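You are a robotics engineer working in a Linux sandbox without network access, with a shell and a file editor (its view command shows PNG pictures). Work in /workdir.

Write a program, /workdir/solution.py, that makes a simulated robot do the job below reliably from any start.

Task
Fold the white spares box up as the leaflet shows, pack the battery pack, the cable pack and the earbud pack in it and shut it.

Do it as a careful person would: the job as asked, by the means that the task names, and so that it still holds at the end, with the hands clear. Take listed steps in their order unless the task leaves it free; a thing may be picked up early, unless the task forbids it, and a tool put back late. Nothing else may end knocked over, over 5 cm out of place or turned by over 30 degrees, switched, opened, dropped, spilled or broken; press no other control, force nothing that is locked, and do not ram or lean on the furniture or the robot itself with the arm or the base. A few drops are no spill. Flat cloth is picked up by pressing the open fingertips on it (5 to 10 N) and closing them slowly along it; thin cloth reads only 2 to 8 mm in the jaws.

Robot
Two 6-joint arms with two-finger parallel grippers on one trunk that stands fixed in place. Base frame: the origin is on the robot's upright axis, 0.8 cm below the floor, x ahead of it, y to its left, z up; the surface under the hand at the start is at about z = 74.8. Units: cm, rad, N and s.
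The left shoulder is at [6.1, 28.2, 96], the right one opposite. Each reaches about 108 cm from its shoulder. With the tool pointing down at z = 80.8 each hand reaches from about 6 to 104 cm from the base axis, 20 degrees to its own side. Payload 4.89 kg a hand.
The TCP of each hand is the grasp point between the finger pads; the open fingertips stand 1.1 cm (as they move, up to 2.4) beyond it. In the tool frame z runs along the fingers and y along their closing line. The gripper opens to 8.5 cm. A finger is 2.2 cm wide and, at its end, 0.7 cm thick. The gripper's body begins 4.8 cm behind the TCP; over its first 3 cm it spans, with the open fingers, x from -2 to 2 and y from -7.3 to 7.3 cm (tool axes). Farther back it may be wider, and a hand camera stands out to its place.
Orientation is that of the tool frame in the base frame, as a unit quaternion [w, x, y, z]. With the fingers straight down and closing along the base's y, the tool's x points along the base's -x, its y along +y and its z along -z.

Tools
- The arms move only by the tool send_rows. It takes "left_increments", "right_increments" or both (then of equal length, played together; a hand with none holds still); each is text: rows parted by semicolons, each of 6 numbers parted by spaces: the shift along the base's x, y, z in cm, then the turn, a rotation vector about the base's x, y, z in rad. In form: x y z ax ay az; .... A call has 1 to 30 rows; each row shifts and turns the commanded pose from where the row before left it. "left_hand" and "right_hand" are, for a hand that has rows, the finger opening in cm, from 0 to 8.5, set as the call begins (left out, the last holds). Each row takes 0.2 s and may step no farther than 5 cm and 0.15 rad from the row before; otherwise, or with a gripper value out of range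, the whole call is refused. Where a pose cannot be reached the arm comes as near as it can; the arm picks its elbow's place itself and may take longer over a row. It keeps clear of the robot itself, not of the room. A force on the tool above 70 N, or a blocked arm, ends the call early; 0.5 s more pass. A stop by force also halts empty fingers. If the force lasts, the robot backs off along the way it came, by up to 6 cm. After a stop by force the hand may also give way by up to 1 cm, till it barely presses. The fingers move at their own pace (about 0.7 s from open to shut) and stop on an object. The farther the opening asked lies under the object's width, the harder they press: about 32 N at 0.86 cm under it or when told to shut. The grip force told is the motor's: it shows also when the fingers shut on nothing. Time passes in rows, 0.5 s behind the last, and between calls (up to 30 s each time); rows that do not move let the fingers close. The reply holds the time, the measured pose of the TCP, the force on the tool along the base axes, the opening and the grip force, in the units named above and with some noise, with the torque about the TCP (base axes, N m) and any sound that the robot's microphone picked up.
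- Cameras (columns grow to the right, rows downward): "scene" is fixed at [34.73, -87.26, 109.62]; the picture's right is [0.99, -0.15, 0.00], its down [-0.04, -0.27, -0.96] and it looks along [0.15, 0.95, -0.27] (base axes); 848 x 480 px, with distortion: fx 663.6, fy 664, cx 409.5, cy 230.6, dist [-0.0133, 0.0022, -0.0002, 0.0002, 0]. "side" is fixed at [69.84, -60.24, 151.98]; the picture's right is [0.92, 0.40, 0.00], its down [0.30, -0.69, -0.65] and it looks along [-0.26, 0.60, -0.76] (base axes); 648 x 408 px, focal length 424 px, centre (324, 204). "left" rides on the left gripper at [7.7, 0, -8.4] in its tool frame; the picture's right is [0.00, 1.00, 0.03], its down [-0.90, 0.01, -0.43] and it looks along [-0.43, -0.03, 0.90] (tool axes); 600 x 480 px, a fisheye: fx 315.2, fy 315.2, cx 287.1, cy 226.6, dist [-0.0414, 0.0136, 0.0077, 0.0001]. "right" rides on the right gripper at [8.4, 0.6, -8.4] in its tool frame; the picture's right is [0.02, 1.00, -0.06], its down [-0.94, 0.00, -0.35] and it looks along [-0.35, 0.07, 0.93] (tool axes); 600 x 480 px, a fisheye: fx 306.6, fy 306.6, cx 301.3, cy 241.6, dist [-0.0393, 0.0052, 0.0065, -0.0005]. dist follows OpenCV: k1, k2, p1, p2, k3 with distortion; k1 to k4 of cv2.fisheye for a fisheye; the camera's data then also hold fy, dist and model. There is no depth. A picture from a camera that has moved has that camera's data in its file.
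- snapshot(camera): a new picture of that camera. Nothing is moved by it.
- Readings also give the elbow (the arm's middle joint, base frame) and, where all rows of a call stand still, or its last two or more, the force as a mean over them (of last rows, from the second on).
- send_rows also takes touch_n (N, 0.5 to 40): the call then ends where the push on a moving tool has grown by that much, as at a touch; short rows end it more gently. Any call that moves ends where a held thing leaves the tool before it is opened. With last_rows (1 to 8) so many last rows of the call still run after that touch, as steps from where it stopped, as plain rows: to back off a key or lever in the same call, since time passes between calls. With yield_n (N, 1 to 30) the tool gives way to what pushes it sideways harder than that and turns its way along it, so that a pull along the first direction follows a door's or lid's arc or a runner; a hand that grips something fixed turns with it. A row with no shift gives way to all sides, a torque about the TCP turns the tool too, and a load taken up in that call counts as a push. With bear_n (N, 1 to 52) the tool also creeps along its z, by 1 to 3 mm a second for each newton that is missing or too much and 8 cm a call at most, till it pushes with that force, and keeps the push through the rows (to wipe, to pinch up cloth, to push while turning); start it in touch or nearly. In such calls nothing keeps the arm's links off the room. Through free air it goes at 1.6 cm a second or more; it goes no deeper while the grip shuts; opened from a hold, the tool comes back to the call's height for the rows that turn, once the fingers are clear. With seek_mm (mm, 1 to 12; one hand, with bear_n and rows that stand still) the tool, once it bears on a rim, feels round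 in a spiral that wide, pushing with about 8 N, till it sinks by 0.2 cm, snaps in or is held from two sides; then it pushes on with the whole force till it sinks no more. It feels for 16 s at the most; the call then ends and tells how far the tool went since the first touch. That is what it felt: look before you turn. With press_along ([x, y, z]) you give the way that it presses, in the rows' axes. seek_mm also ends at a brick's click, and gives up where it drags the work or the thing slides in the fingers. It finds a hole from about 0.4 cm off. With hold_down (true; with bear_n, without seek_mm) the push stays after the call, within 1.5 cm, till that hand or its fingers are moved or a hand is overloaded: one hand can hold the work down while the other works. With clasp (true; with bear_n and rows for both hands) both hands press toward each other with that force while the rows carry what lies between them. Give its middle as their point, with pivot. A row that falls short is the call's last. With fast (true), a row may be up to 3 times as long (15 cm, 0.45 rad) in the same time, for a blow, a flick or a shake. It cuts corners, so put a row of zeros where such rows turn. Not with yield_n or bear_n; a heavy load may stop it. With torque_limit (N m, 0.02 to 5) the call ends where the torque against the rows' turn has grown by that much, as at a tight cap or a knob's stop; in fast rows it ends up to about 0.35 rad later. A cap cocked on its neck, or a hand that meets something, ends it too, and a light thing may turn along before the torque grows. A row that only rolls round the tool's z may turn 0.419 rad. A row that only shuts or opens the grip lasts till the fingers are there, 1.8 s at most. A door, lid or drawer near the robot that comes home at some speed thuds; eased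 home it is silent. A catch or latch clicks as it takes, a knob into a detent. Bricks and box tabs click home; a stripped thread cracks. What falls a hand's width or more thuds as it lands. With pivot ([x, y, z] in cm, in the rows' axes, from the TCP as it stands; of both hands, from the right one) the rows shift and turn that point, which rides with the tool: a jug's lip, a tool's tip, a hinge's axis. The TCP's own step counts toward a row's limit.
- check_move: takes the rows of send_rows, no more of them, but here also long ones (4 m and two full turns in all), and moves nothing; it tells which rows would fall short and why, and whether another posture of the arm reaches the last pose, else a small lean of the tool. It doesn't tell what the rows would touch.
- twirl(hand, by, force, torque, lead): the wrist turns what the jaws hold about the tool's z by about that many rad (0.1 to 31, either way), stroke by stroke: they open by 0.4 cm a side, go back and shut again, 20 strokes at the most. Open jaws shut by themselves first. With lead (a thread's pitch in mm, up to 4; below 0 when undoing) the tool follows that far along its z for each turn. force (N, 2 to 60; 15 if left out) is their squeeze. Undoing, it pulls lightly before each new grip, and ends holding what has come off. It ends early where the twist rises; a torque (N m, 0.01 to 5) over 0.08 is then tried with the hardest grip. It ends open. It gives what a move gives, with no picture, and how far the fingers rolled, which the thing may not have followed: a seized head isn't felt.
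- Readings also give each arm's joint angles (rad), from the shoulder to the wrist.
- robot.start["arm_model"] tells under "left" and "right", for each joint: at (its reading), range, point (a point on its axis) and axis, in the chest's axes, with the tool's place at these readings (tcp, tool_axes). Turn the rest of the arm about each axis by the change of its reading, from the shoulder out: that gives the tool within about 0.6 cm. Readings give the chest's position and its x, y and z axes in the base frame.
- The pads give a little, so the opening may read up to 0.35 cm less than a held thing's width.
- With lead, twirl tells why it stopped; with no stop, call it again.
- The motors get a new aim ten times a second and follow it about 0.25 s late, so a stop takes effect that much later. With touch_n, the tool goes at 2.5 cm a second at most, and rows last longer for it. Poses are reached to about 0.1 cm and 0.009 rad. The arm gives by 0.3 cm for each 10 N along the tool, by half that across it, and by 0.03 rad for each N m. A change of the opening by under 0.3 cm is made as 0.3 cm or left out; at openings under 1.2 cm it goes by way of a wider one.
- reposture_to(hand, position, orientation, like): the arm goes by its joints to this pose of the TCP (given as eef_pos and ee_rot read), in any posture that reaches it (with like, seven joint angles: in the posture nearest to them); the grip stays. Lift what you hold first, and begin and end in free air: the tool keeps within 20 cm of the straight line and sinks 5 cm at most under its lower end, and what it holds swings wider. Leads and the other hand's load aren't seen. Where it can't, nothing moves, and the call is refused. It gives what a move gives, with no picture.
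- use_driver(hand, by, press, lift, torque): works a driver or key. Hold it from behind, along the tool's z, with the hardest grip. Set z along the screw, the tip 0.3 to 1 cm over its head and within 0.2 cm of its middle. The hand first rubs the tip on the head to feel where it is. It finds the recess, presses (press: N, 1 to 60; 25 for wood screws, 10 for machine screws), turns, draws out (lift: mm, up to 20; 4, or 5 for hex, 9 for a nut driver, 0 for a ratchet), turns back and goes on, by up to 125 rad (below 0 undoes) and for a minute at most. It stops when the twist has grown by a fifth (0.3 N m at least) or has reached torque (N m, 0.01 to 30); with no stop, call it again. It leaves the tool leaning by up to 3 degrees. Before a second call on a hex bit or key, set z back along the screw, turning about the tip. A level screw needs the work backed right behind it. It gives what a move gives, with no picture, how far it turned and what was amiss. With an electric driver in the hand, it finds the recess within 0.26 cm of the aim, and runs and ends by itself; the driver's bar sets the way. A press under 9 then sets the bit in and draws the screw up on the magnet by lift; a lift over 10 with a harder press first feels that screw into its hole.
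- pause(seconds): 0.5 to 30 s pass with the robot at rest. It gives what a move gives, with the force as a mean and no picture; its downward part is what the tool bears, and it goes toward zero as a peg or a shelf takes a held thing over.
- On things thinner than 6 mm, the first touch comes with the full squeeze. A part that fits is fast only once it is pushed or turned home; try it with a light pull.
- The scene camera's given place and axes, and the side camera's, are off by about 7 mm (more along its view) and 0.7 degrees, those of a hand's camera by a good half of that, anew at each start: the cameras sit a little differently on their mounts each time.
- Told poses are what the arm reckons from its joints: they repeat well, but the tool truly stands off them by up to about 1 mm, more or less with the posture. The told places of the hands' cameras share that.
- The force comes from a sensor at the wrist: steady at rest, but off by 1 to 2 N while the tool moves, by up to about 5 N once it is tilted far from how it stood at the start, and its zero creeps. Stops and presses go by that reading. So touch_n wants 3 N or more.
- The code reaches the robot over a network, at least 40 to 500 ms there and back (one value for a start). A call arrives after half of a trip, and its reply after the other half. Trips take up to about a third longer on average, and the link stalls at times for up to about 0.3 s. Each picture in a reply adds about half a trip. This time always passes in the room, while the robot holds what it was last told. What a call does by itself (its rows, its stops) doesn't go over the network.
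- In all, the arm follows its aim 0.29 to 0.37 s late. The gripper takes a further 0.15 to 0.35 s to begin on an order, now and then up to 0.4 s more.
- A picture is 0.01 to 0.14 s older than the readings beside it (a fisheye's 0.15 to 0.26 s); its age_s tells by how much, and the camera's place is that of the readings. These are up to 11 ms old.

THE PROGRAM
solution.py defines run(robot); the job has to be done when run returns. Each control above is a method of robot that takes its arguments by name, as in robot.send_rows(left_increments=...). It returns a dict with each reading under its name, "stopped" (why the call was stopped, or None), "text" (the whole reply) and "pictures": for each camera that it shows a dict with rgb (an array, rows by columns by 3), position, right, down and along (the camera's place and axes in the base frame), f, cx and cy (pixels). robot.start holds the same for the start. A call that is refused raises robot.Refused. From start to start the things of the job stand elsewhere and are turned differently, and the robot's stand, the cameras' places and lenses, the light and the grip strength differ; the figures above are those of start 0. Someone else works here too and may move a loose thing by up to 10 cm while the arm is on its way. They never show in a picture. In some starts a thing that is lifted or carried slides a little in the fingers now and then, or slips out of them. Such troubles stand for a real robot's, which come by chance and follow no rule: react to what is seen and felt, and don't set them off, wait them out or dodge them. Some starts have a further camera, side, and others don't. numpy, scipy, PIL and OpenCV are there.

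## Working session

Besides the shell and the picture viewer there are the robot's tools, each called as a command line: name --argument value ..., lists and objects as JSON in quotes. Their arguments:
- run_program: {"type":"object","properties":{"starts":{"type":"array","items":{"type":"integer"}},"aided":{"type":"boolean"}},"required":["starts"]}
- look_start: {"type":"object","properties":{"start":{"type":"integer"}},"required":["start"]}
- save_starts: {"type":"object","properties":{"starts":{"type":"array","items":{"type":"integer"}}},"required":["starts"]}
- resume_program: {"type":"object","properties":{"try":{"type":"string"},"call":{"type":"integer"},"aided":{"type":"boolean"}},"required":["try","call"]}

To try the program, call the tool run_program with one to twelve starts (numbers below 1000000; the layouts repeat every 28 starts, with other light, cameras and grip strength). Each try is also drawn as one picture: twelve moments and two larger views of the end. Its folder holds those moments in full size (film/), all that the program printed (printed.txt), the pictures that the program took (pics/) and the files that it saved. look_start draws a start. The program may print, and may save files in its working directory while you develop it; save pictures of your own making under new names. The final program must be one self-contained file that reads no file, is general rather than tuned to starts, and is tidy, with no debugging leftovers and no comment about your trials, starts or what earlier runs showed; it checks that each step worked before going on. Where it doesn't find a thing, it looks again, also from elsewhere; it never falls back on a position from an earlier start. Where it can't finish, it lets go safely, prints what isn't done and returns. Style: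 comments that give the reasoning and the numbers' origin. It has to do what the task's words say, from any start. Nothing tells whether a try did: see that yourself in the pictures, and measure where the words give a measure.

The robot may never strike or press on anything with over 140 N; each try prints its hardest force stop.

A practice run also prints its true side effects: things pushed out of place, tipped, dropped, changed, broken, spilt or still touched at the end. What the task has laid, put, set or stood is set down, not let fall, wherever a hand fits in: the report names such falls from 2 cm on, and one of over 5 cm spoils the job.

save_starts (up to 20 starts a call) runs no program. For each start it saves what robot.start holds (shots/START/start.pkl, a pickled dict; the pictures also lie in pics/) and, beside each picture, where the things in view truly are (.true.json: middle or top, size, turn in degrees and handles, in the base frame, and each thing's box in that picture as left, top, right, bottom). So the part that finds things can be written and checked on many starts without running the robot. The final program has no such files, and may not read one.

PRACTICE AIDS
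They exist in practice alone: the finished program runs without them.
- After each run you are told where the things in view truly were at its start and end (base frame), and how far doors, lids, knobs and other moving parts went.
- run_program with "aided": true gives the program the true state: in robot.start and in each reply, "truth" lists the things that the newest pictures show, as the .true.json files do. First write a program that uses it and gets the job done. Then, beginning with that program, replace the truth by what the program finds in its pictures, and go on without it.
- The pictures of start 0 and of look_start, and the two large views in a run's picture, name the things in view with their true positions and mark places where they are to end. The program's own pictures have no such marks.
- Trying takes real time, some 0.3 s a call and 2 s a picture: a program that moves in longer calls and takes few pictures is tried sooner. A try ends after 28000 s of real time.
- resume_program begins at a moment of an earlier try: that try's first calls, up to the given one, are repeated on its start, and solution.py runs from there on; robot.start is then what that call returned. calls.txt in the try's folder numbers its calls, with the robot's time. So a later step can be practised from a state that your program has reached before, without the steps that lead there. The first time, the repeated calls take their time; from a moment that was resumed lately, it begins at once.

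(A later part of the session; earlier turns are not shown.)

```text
truly, at the start (base frame, cm): white spares box middle [42.8, 12.2, 73.3], turned 106.0 degrees; battery pack middle [40.6, 42.8, 73.9], turned -158.0 degrees; white spares box inside top [42.7, 12.1, 73.5], turned 106.0 degrees; cable pack middle [60.9, 41.8, 74.0], turned 154.0 degrees; earbud pack middle [32.6, -14.2, 74.0], turned 95.0 degrees; white spares box left side middle [46.1, 0.5, 73.3], turned to 0.0 degrees (shut 90.0, open 0.0); white spares box left front ear middle [53.5, 2.6, 73.3], turned to 0.0 degrees (shut 90.0, open 0.0); white spares box left back ear middle [38.8, -1.5, 73.3], turned to 0.0 degrees (shut 90.0, open 0.0); white spares box front wall middle [50.2, 14.2, 73.3], turned to -0.0 degrees (shut 90.0, open 0.0); white spares box wall top middle [52.4, 14.8, 73.3], turned to -0.0 degrees (shut 90.0, open 0.0); white spares box back wall middle [35.5, 10.1, 73.3], turned to -0.0 degrees (shut 90.0, open 0.0); white spares box inner wall middle [54.6, 15.4, 73.3], turned to 0.0 degrees (shut 90.0, open 0.0); white spares box left lid wing middle [31.4, -2.5, 73.3], turned to 0.0 degrees (shut 90.0, open 0.0); white spares box lid middle [28.6, 8.2, 73.3], turned to -0.0 degrees (shut 90.0, open 0.0); white spares box right side middle [39.6, 23.8, 73.3], turned to 0.0 degrees (shut 90.0, open 0.0); leaflet middle [77.1, 6.2, 86.4], turned -87.0 degrees
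truly, at the end (base frame, cm): white spares box middle [40.8, 6.6, 73.3], turned -102.0 degrees; battery pack middle [41.3, 6.6, 74.2], turned 78.0 degrees; white spares box inside top [41.0, 6.5, 73.5], turned -102.0 degrees; cable pack middle [42.5, 12.6, 74.3], turned 77.0 degrees; earbud pack middle [39.7, 0.6, 74.3], turned 78.0 degrees; white spares box left lid wing middle [43.3, 15.8, 75.8], turned to 95.3 degrees (shut 90.0, open 0.0); white spares box left side middle [42.9, 16.5, 75.3], turned to 90.2 degrees (shut 90.0, open 0.0); white spares box right back ear middle [44.4, -2.3, 75.2], turned to 89.3 degrees (shut 90.0, open 0.0); white spares box left back ear middle [47.7, 13.2, 75.2], turned to 89.3 degrees (shut 90.0, open 0.0); white spares box right lid wing middle [39.3, -2.9, 75.8], turned to 95.6 degrees (shut 90.0, open 0.0); white spares box right side middle [38.7, -3.3, 75.3], turned to 90.5 degrees (shut 90.0, open 0.0); white spares box left front ear middle [37.2, 15.2, 75.3], turned to 89.5 degrees (shut 90.0, open 0.0); white spares box lid middle [41.5, 6.4, 77.2], turned to 93.5 degrees (shut 90.0, open 0.0); white spares box wall top middle [35.6, 7.7, 77.2], turned to 87.5 degrees (shut 90.0, open 0.0); white spares box back wall middle [46.5, 5.4, 75.3], turned to 86.8 degrees (shut 90.0, open 0.0); white spares box right front ear middle [34.0, 0.1, 75.2], turned to 89.5 degrees (shut 90.0, open 0.0)
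truly, parts that move: white spares box left side turns from 90 (shut) to 0 (open) degrees: 0 at the start, 0 to 161 on the way, 90.2 at the end; white spares box left front ear turns from 90 (shut) to 0 (open) degrees: 0 at the start, -78.9 to 157.7 on the way, 89.5 at the end; white spares box left back ear turns from 90 (shut) to 0 (open) degrees: 0 at the start, -78.9 to 169.7 on the way, 89.3 at the end; white spares box front wall turns from 90 (shut) to 0 (open) degrees: -0 at the start, -0 to 91.5 on the way, 89.2 at the end; white spares box wall top turns from 90 (shut) to 0 (open) degrees: -0 at the start, -0 to 98.7 on the way, 87.5 at the end; white spares box back wall turns from 90 (shut) to 0 (open) degrees: -0 at the start, -0.2 to 90.7 on the way, 86.8 at the end; white spares box inner wall turns from 90 (shut) to 0 (open) degrees: 0 at the start, 0 to 108.9 on the way, 91.4 at the end; white spares box left lid wing turns from 90 (shut) to 0 (open) degrees: 0 at the start, 0 to 172 on the way, 95.3 at the end
The box is folded, packed and shut.

start 1192: the program ran to its end; ended at 1149 s after 508 calls; force stops 0; side effects: none; picture: runs/056_start1192/film.png
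truly, at the start (base frame, cm): white spares box middle [71.1, -1.9, 73.6], turned -69.0 degrees; battery pack middle [82.1, 28.5, 74.3], turned 164.0 degrees; white spares box inside top [71.3, -1.8, 73.8], turned -69.0 degrees; cable pack middle [83.8, -27.3, 74.3], turned -52.0 degrees; earbud pack middle [66.1, 24.1, 74.3], turned 52.0 degrees; white spares box right front ear middle [68.3, -16.0, 73.6], turned to 0.0 degrees (shut 90.0, open 0.0); white spares box inner wall middle [59.8, -6.3, 73.6], turned to -0.0 degrees (shut 90.0, open 0.0); white spares box wall top middle [61.9, -5.5, 73.6], turned to -0.0 degrees (shut 90.0, open 0.0); white spares box left side middle [66.7, 9.4, 73.6], turned to 0.0 degrees (shut 90.0, open 0.0); white spares box front wall middle [64.0, -4.7, 73.6], turned to -0.0 degrees (shut 90.0, open 0.0); white spares box left front ear middle [59.5, 6.6, 73.6], turned to 0.0 degrees (shut 90.0, open 0.0); white spares box left back ear middle [73.8, 12.1, 73.6], turned to 0.0 degrees (shut 90.0, open 0.0); white spares box right side middle [75.5, -13.2, 73.6], turned to 0.0 degrees (shut 90.0, open 0.0); white spares box left lid wing middle [81.0, 13.9, 73.6], turned to 0.0 degrees (shut 90.0, open 0.0); white spares box right back ear middle [82.5, -10.4, 73.6], turned to 0.0 degrees (shut 90.0, open 0.0); white spares box back wall middle [78.2, 0.9, 73.6], turned to -0.0 degrees (shut 90.0, open 0.0)
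truly, at the end (base frame, cm): white spares box middle [65.3, -6.2, 73.6], turned -80.0 degrees; battery pack middle [65.4, -6.1, 74.6], turned 99.0 degrees; white spares box inside top [65.4, -6.2, 73.8], turned -80.0 degrees; cable pack middle [66.3, -12.1, 74.6], turned -80.0 degrees; earbud pack middle [64.4, 0.0, 74.6], turned 99.0 degrees; white spares box right lid wing middle [67.3, -15.5, 76.1], turned to 97.4 degrees (shut 90.0, open 0.0); white spares box right side middle [67.0, -16.2, 75.6], turned to 90.0 degrees (shut 90.0, open 0.0); white spares box right back ear middle [71.9, -13.1, 75.6], turned to 89.3 degrees (shut 90.0, open 0.0); white spares box left lid wing middle [64.2, 3.3, 76.1], turned to 97.6 degrees (shut 90.0, open 0.0); white spares box left back ear middle [69.2, 2.5, 75.6], turned to 89.3 degrees (shut 90.0, open 0.0); white spares box left side middle [63.6, 3.8, 75.6], turned to 90.0 degrees (shut 90.0, open 0.0); white spares box right front ear middle [61.3, -14.7, 75.6], turned to 89.5 degrees (shut 90.0, open 0.0); white spares box lid middle [66.0, -6.1, 77.5], turned to 93.7 degrees (shut 90.0, open 0.0); white spares box wall top middle [60.0, -7.1, 77.6], turned to 88.4 degrees (shut 90.0, open 0.0); white spares box left front ear middle [58.7, 0.5, 75.6], turned to 89.5 degrees (shut 90.0, open 0.0); white spares box back wall middle [71.0, -5.2, 75.6], turned to 86.8 degrees (shut 90.0, open 0.0)
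truly, parts that move: white spares box right front ear turns from 90 (shut) to 0 (open) degrees: 0 at the start, -78.4 to 153.3 on the way, 89.5 at the end; white spares box inner wall turns from 90 (shut) to 0 (open) degrees: -0 at the start, -0.6 to 108.3 on the way, 90.6 at the end; white spares box wall top turns from 90 (shut) to 0 (open) degrees: -0 at the start, -0.9 to 98.3 on the way, 88.4 at the end; white spares box left side turns from 90 (shut) to 0 (open) degrees: 0 at the start, 0 to 161 on the way, 90 at the end; white spares box front wall turns from 90 (shut) to 0 (open) degrees: -0 at the start, -0 to 90.6 on the way, 89.2 at the end; white spares box left front ear turns from 90 (shut) to 0 (open) degrees: 0 at the start, -78.9 to 156.1 on the way, 89.5 at the end; white spares box left back ear turns from 90 (shut) to 0 (open) degrees: 0 at the start, -78.9 to 169.1 on the way, 89.3 at the end; white spares box right side turns from 90 (shut) to 0 (open) degrees: 0 at the start, 0 to 160.6 on the way, 90 at the end
The box is folded, packed and shut.

start 1224: the program ran to its end; ended at 1211 s after 492 calls; force stops 0; side effects: none; picture: runs/056_start1224/film.png
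truly, at the start (base frame, cm): white spares box middle [46.1, -3.6, 73.8], turned 15.0 degrees; battery pack middle [49.2, 39.2, 74.4], turned 179.0 degrees; white spares box inside top [46.0, -3.5, 73.9], turned 15.0 degrees; cable pack middle [25.3, -27.7, 74.5], turned 89.0 degrees; earbud pack middle [26.0, 3.5, 74.5], turned 93.0 degrees; leaflet middle [77.8, 1.3, 86.9], turned -92.0 degrees; white spares box right front ear middle [59.7, -8.1, 73.8], turned to 0.0 degrees (shut 90.0, open 0.0); white spares box inner wall middle [49.1, -15.4, 73.8], turned to 0.0 degrees (shut 90.0, open 0.0); white spares box right lid wing middle [53.0, 13.7, 73.8], turned to 0.0 degrees (shut 90.0, open 0.0); white spares box wall top middle [48.6, -13.2, 73.8], turned to -0.0 degrees (shut 90.0, open 0.0); white spares box front wall middle [48.0, -11.0, 73.8], turned to -0.0 degrees (shut 90.0, open 0.0); white spares box right side middle [57.8, -0.6, 73.8], turned to 0.0 degrees (shut 90.0, open 0.0); white spares box lid flap middle [40.6, 17.0, 73.8], turned to 0.0 degrees (shut 90.0, open 0.0); white spares box right back ear middle [55.8, 6.7, 73.8], turned to 0.0 degrees (shut 90.0, open 0.0); white spares box lid middle [42.3, 10.6, 73.8], turned to -0.0 degrees (shut 90.0, open 0.0); white spares box left front ear middle [36.3, -14.2, 73.8], turned to 0.0 degrees (shut 90.0, open 0.0)
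truly, at the end (base frame, cm): white spares box middle [40.7, 0.1, 73.8], turned -95.0 degrees; battery pack middle [40.9, -0.7, 74.7], turned 84.0 degrees; white spares box inside top [40.9, 0.1, 73.9], turned -95.0 degrees; cable pack middle [40.3, -6.0, 74.8], turned -96.0 degrees; earbud pack middle [41.2, 5.9, 74.8], turned 85.0 degrees; white spares box left lid wing middle [42.0, 9.5, 76.2], turned to 98.6 degrees (shut 90.0, open 0.0); white spares box left side middle [41.6, 10.2, 75.7], turned to 90.6 degrees (shut 90.0, open 0.0); white spares box right lid wing middle [40.4, -9.4, 76.2], turned to 98.7 degrees (shut 90.0, open 0.0); white spares box left back ear middle [46.7, 7.5, 75.7], turned to 89.3 degrees (shut 90.0, open 0.0); white spares box right back ear middle [45.4, -8.3, 75.7], turned to 89.3 degrees (shut 90.0, open 0.0); white spares box right side middle [39.9, -10.0, 75.7], turned to 90.6 degrees (shut 90.0, open 0.0); white spares box left front ear middle [36.1, 8.2, 75.7], turned to 89.5 degrees (shut 90.0, open 0.0); white spares box lid middle [41.4, 0.0, 77.6], turned to 94.0 degrees (shut 90.0, open 0.0); white spares box right front ear middle [34.8, -7.2, 75.7], turned to 89.5 degrees (shut 90.0, open 0.0); white spares box wall top middle [35.4, 0.5, 77.7], turned to 88.3 degrees (shut 90.0, open 0.0); white spares box back wall middle [46.5, -0.4, 75.7], turned to 86.9 degrees (shut 90.0, open 0.0)
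truly, parts that move: white spares box right front ear turns from 90 (shut) to 0 (open) degrees: 0 at the start, -78.9 to 157.1 on the way, 89.5 at the end; white spares box inner wall turns from 90 (shut) to 0 (open) degrees: 0 at the start, 0 to 108.8 on the way, 90.6 at the end; white spares box right lid wing turns from 90 (shut) to 0 (open) degrees: 0 at the start, 0 to 172 on the way, 98.7 at the end; white spares box wall top turns from 90 (shut) to 0 (open) degrees: -0 at the start, -0 to 98.6 on the way, 88.3 at the end; white spares box front wall turns from 90 (shut) to 0 (open) degrees: -0 at the start, -0 to 90.6 on the way, 89.2 at the end; white spares box right side turns from 90 (shut) to 0 (open) degrees: 0 at the start, 0 to 161.2 on the way, 90.6 at the end; white spares box lid flap turns from 90 (shut) to 0 (open) degrees: 0 at the start, 0 to 106.2 on the way, 85.3 at the end; white spares box right back ear turns from 90 (shut) to 0 (open) degrees: 0 at the start, -78.9 to 170.4 on the way, 89.3 at the end
The box is folded, packed and shut.

start 1258: the program ran to its end; ended at 1048 s after 515 calls; force stops 0; side effects: none; picture: runs/056_start1258/film.png
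truly, at the start (base frame, cm): white spares box middle [43.9, -13.3, 73.8], turned 27.0 degrees; battery pack middle [24.9, -27.4, 74.5], turned 94.0 degrees; white spares box inside top [43.9, -13.1, 73.9], turned 27.0 degrees; cable pack middle [38.7, 16.4, 74.5], turned 64.0 degrees; earbud pack middle [29.9, 12.1, 74.5], turned 69.0 degrees; leaflet middle [72.3, -0.5, 86.9], turned -88.0 degrees; white spares box right lid wing middle [47.1, 5.1, 73.8], turned to 0.0 degrees (shut 90.0, open 0.0); white spares box right back ear middle [51.3, -1.1, 73.8], turned to 0.0 degrees (shut 90.0, open 0.0); white spares box inner wall middle [49.4, -24.1, 73.8], turned to 0.0 degrees (shut 90.0, open 0.0); white spares box wall top middle [48.4, -22.1, 73.8], turned to -0.0 degrees (shut 90.0, open 0.0); white spares box right side middle [54.8, -7.8, 73.8], turned to 0.0 degrees (shut 90.0, open 0.0); white spares box right front ear middle [58.2, -14.8, 73.8], turned to 0.0 degrees (shut 90.0, open 0.0); white spares box front wall middle [47.4, -20.1, 73.8], turned to -0.0 degrees (shut 90.0, open 0.0); white spares box left front ear middle [36.6, -25.7, 73.8], turned to 0.0 degrees (shut 90.0, open 0.0); white spares box lid middle [37.3, -0.2, 73.8], turned to -0.0 degrees (shut 90.0, open 0.0); white spares box lid flap middle [34.3, 5.8, 73.8], turned to 0.0 degrees (shut 90.0, open 0.0)
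truly, at the end (base frame, cm): white spares box middle [33.9, -2.8, 73.8], turned -94.0 degrees; battery pack middle [32.8, -9.0, 74.8], turned -93.0 degrees; white spares box inside top [34.1, -2.8, 73.9], turned -94.0 degrees; cable pack middle [33.9, -3.1, 74.8], turned 85.0 degrees; white spares box left lid wing middle [35.1, 6.7, 76.3], turned to 96.4 degrees (shut 90.0, open 0.0); white spares box right lid wing middle [33.7, -12.3, 76.3], turned to 96.6 degrees (shut 90.0, open 0.0); white spares box left side middle [34.6, 7.3, 75.8], turned to 89.9 degrees (shut 90.0, open 0.0); white spares box left back ear middle [39.8, 4.7, 75.7], turned to 89.3 degrees (shut 90.0, open 0.0); white spares box right side middle [33.2, -12.9, 75.8], turned to 90.0 degrees (shut 90.0, open 0.0); white spares box lid middle [34.6, -2.8, 77.7], turned to 93.2 degrees (shut 90.0, open 0.0); white spares box left front ear middle [29.1, 5.3, 75.7], turned to 89.5 degrees (shut 90.0, open 0.0); white spares box back wall middle [39.7, -3.2, 75.8], turned to 86.8 degrees (shut 90.0, open 0.0); white spares box wall top middle [28.6, -2.4, 77.7], turned to 87.3 degrees (shut 90.0, open 0.0); white spares box lid flap middle [29.4, -2.5, 76.2], turned to 86.0 degrees (shut 90.0, open 0.0); white spares box inner wall middle [28.9, -2.4, 75.8], turned to 91.6 degrees (shut 90.0, open 0.0); white spares box front wall middle [28.2, -2.4, 75.8], turned to 89.2 degrees (shut 90.0, open 0.0)
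truly, parts that move: white spares box right lid wing turns from 90 (shut) to 0 (open) degrees: 0 at the start, 0 to 172 on the way, 96.6 at the end; white spares box right back ear turns from 90 (shut) to 0 (open) degrees: 0 at the start, -78.9 to 168.6 on the way, 89.3 at the end; white spares box inner wall turns from 90 (shut) to 0 (open) degrees: 0 at the start, 0 to 109.1 on the way, 91.6 at the end; white spares box wall top turns from 90 (shut) to 0 (open) degrees: -0 at the start, -0 to 98.6 on the way, 87.3 at the end; white spares box right side turns from 90 (shut) to 0 (open) degrees: 0 at the start, 0 to 161.2 on the way, 90 at the end; white spares box right front ear turns from 90 (shut) to 0 (open) degrees: 0 at the start, -78.9 to 154.6 on the way, 89.5 at the end; white spares box front wall turns from 90 (shut) to 0 (open) degrees: -0 at the start, -0 to 91.2 on the way, 89.2 at the end; white spares box left front ear turns from 90 (shut) to 0 (open) degrees: 0 at the start, -78.9 to 158.3 on the way, 89.5 at the end
The box is folded, packed and shut.
```

```bash
cd /workdir; cat src/lastlook.py; python3 src/lastlook.py runs/056_start935 runs/056_start1258 runs/054_start798 runs/056_start1224
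```

```text
import sys,glob,cv2,numpy as np
tiles=[]
for d in sys.argv[1:]:
    L=sorted(glob.glob(d+'/pics/*_left.png'))
    for f in (L[-2],L[-1]):
        im=cv2.resize(cv2.imread(f)[60:420,120:480],(250,250),interpolation=cv2.INTER_AREA); cv2.putText(im,d.split('start')[-1]+' '+f.split('/')[-1][:3],(4,16),0,.55,(0,0,255),2); tiles.append(im)
while len(tiles)%6: tiles.append(tiles[0]*0)
cv2.imwrite('v/a.png',np.vstack([np.hstack(tiles[i:i+6]) for i in range(0,len(tiles),6)]))
```

View /workdir/v/a.png

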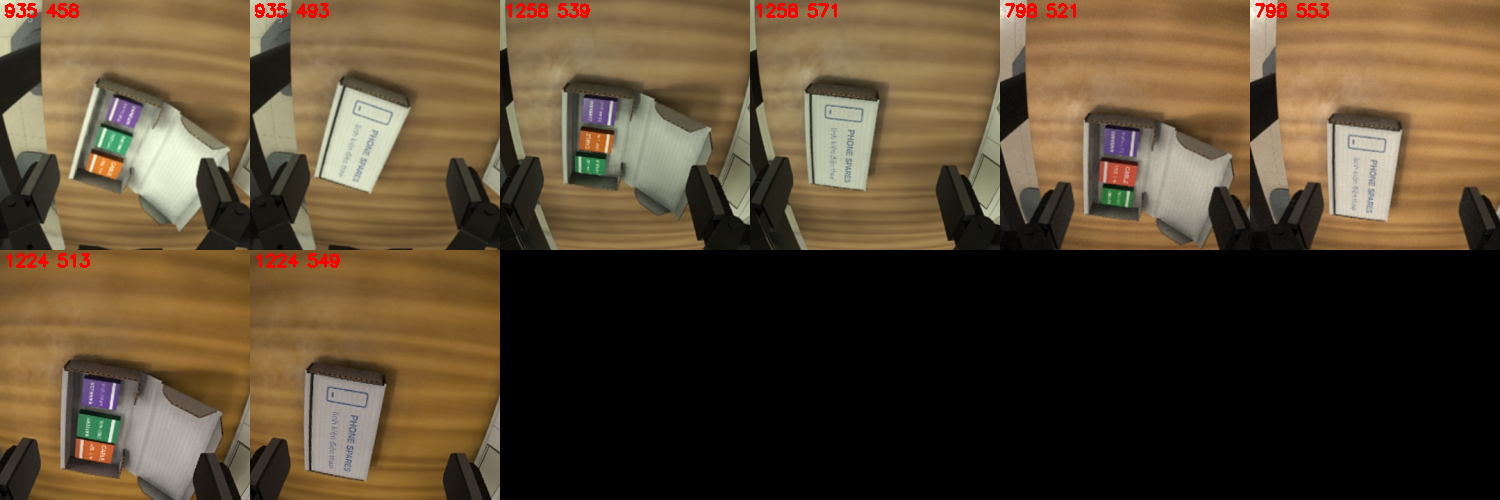

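View /workdir/runs/056_start1055/film.png

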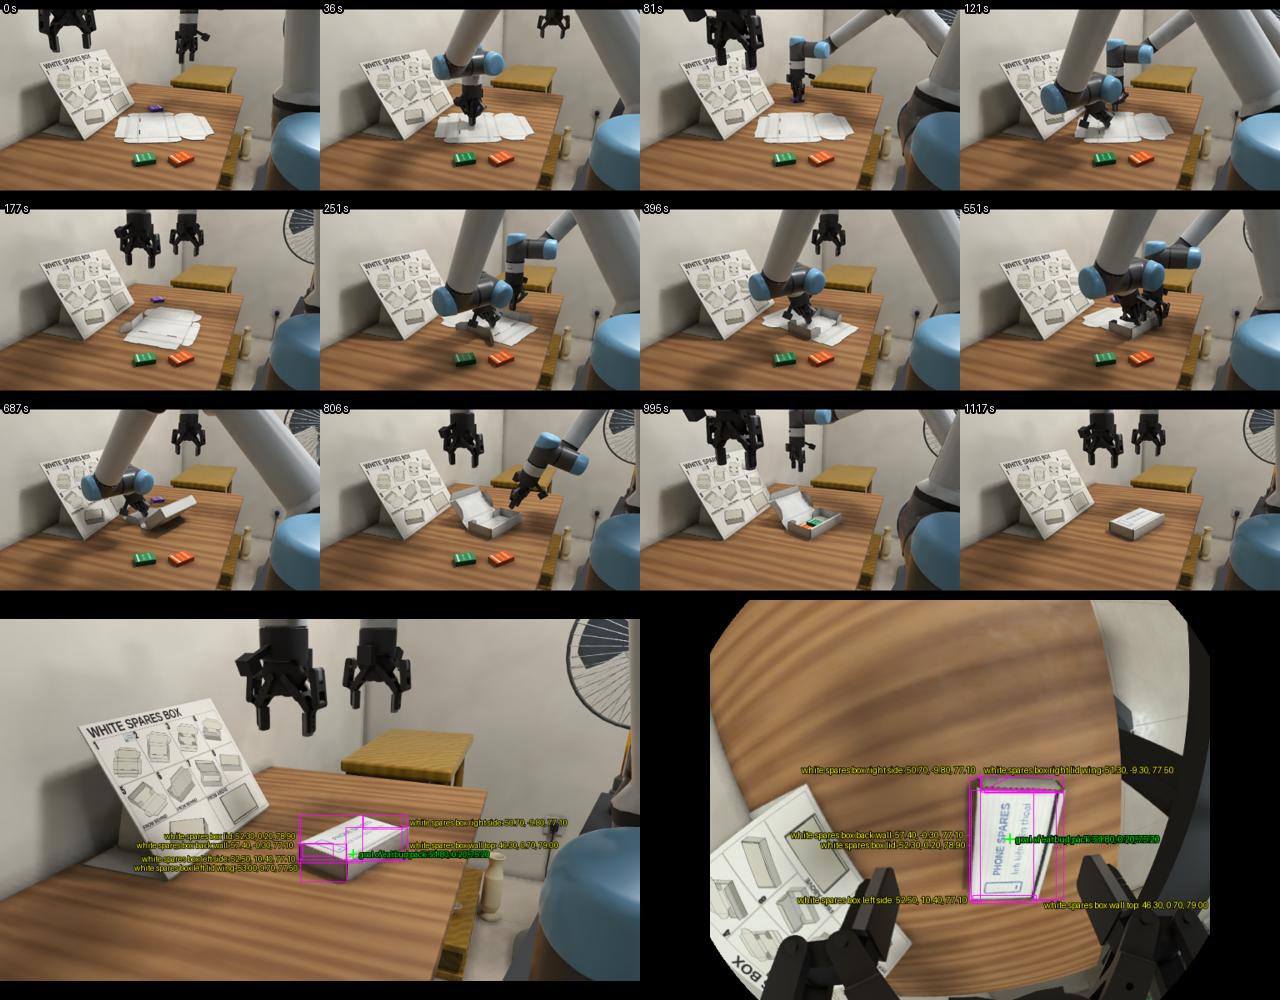

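```bash
cd /workdir; cmp solution.py runs/056_start1258/solution.py && cmp solution.py old/final_v3.py && echo same; grep -nE "\bopen\(|pickle|truth|imread|imwrite|runs/|start ?[0-9]" solution.py; grep -nE "^(import|from) " solution.py; grep -n "print(" solution.py | grep -v footprint
```

```text
same
11:import re
13:import cv2
14:import numpy as np
15:from scipy.optimize import least_squares
16:from scipy.spatial.transform import Rotation
1002:            print("Trouble with the %s: %s" % (what, trouble))
1550:        print("The box is folded, packed and shut.")        # the last look has left the hands clear
1552:        print("Stopped: %s. Not done: %s." % (trouble, ", ".join(what for what, _ in steps)))
1556:            print("The hands could not be lifted clear: %s." % stop)
```

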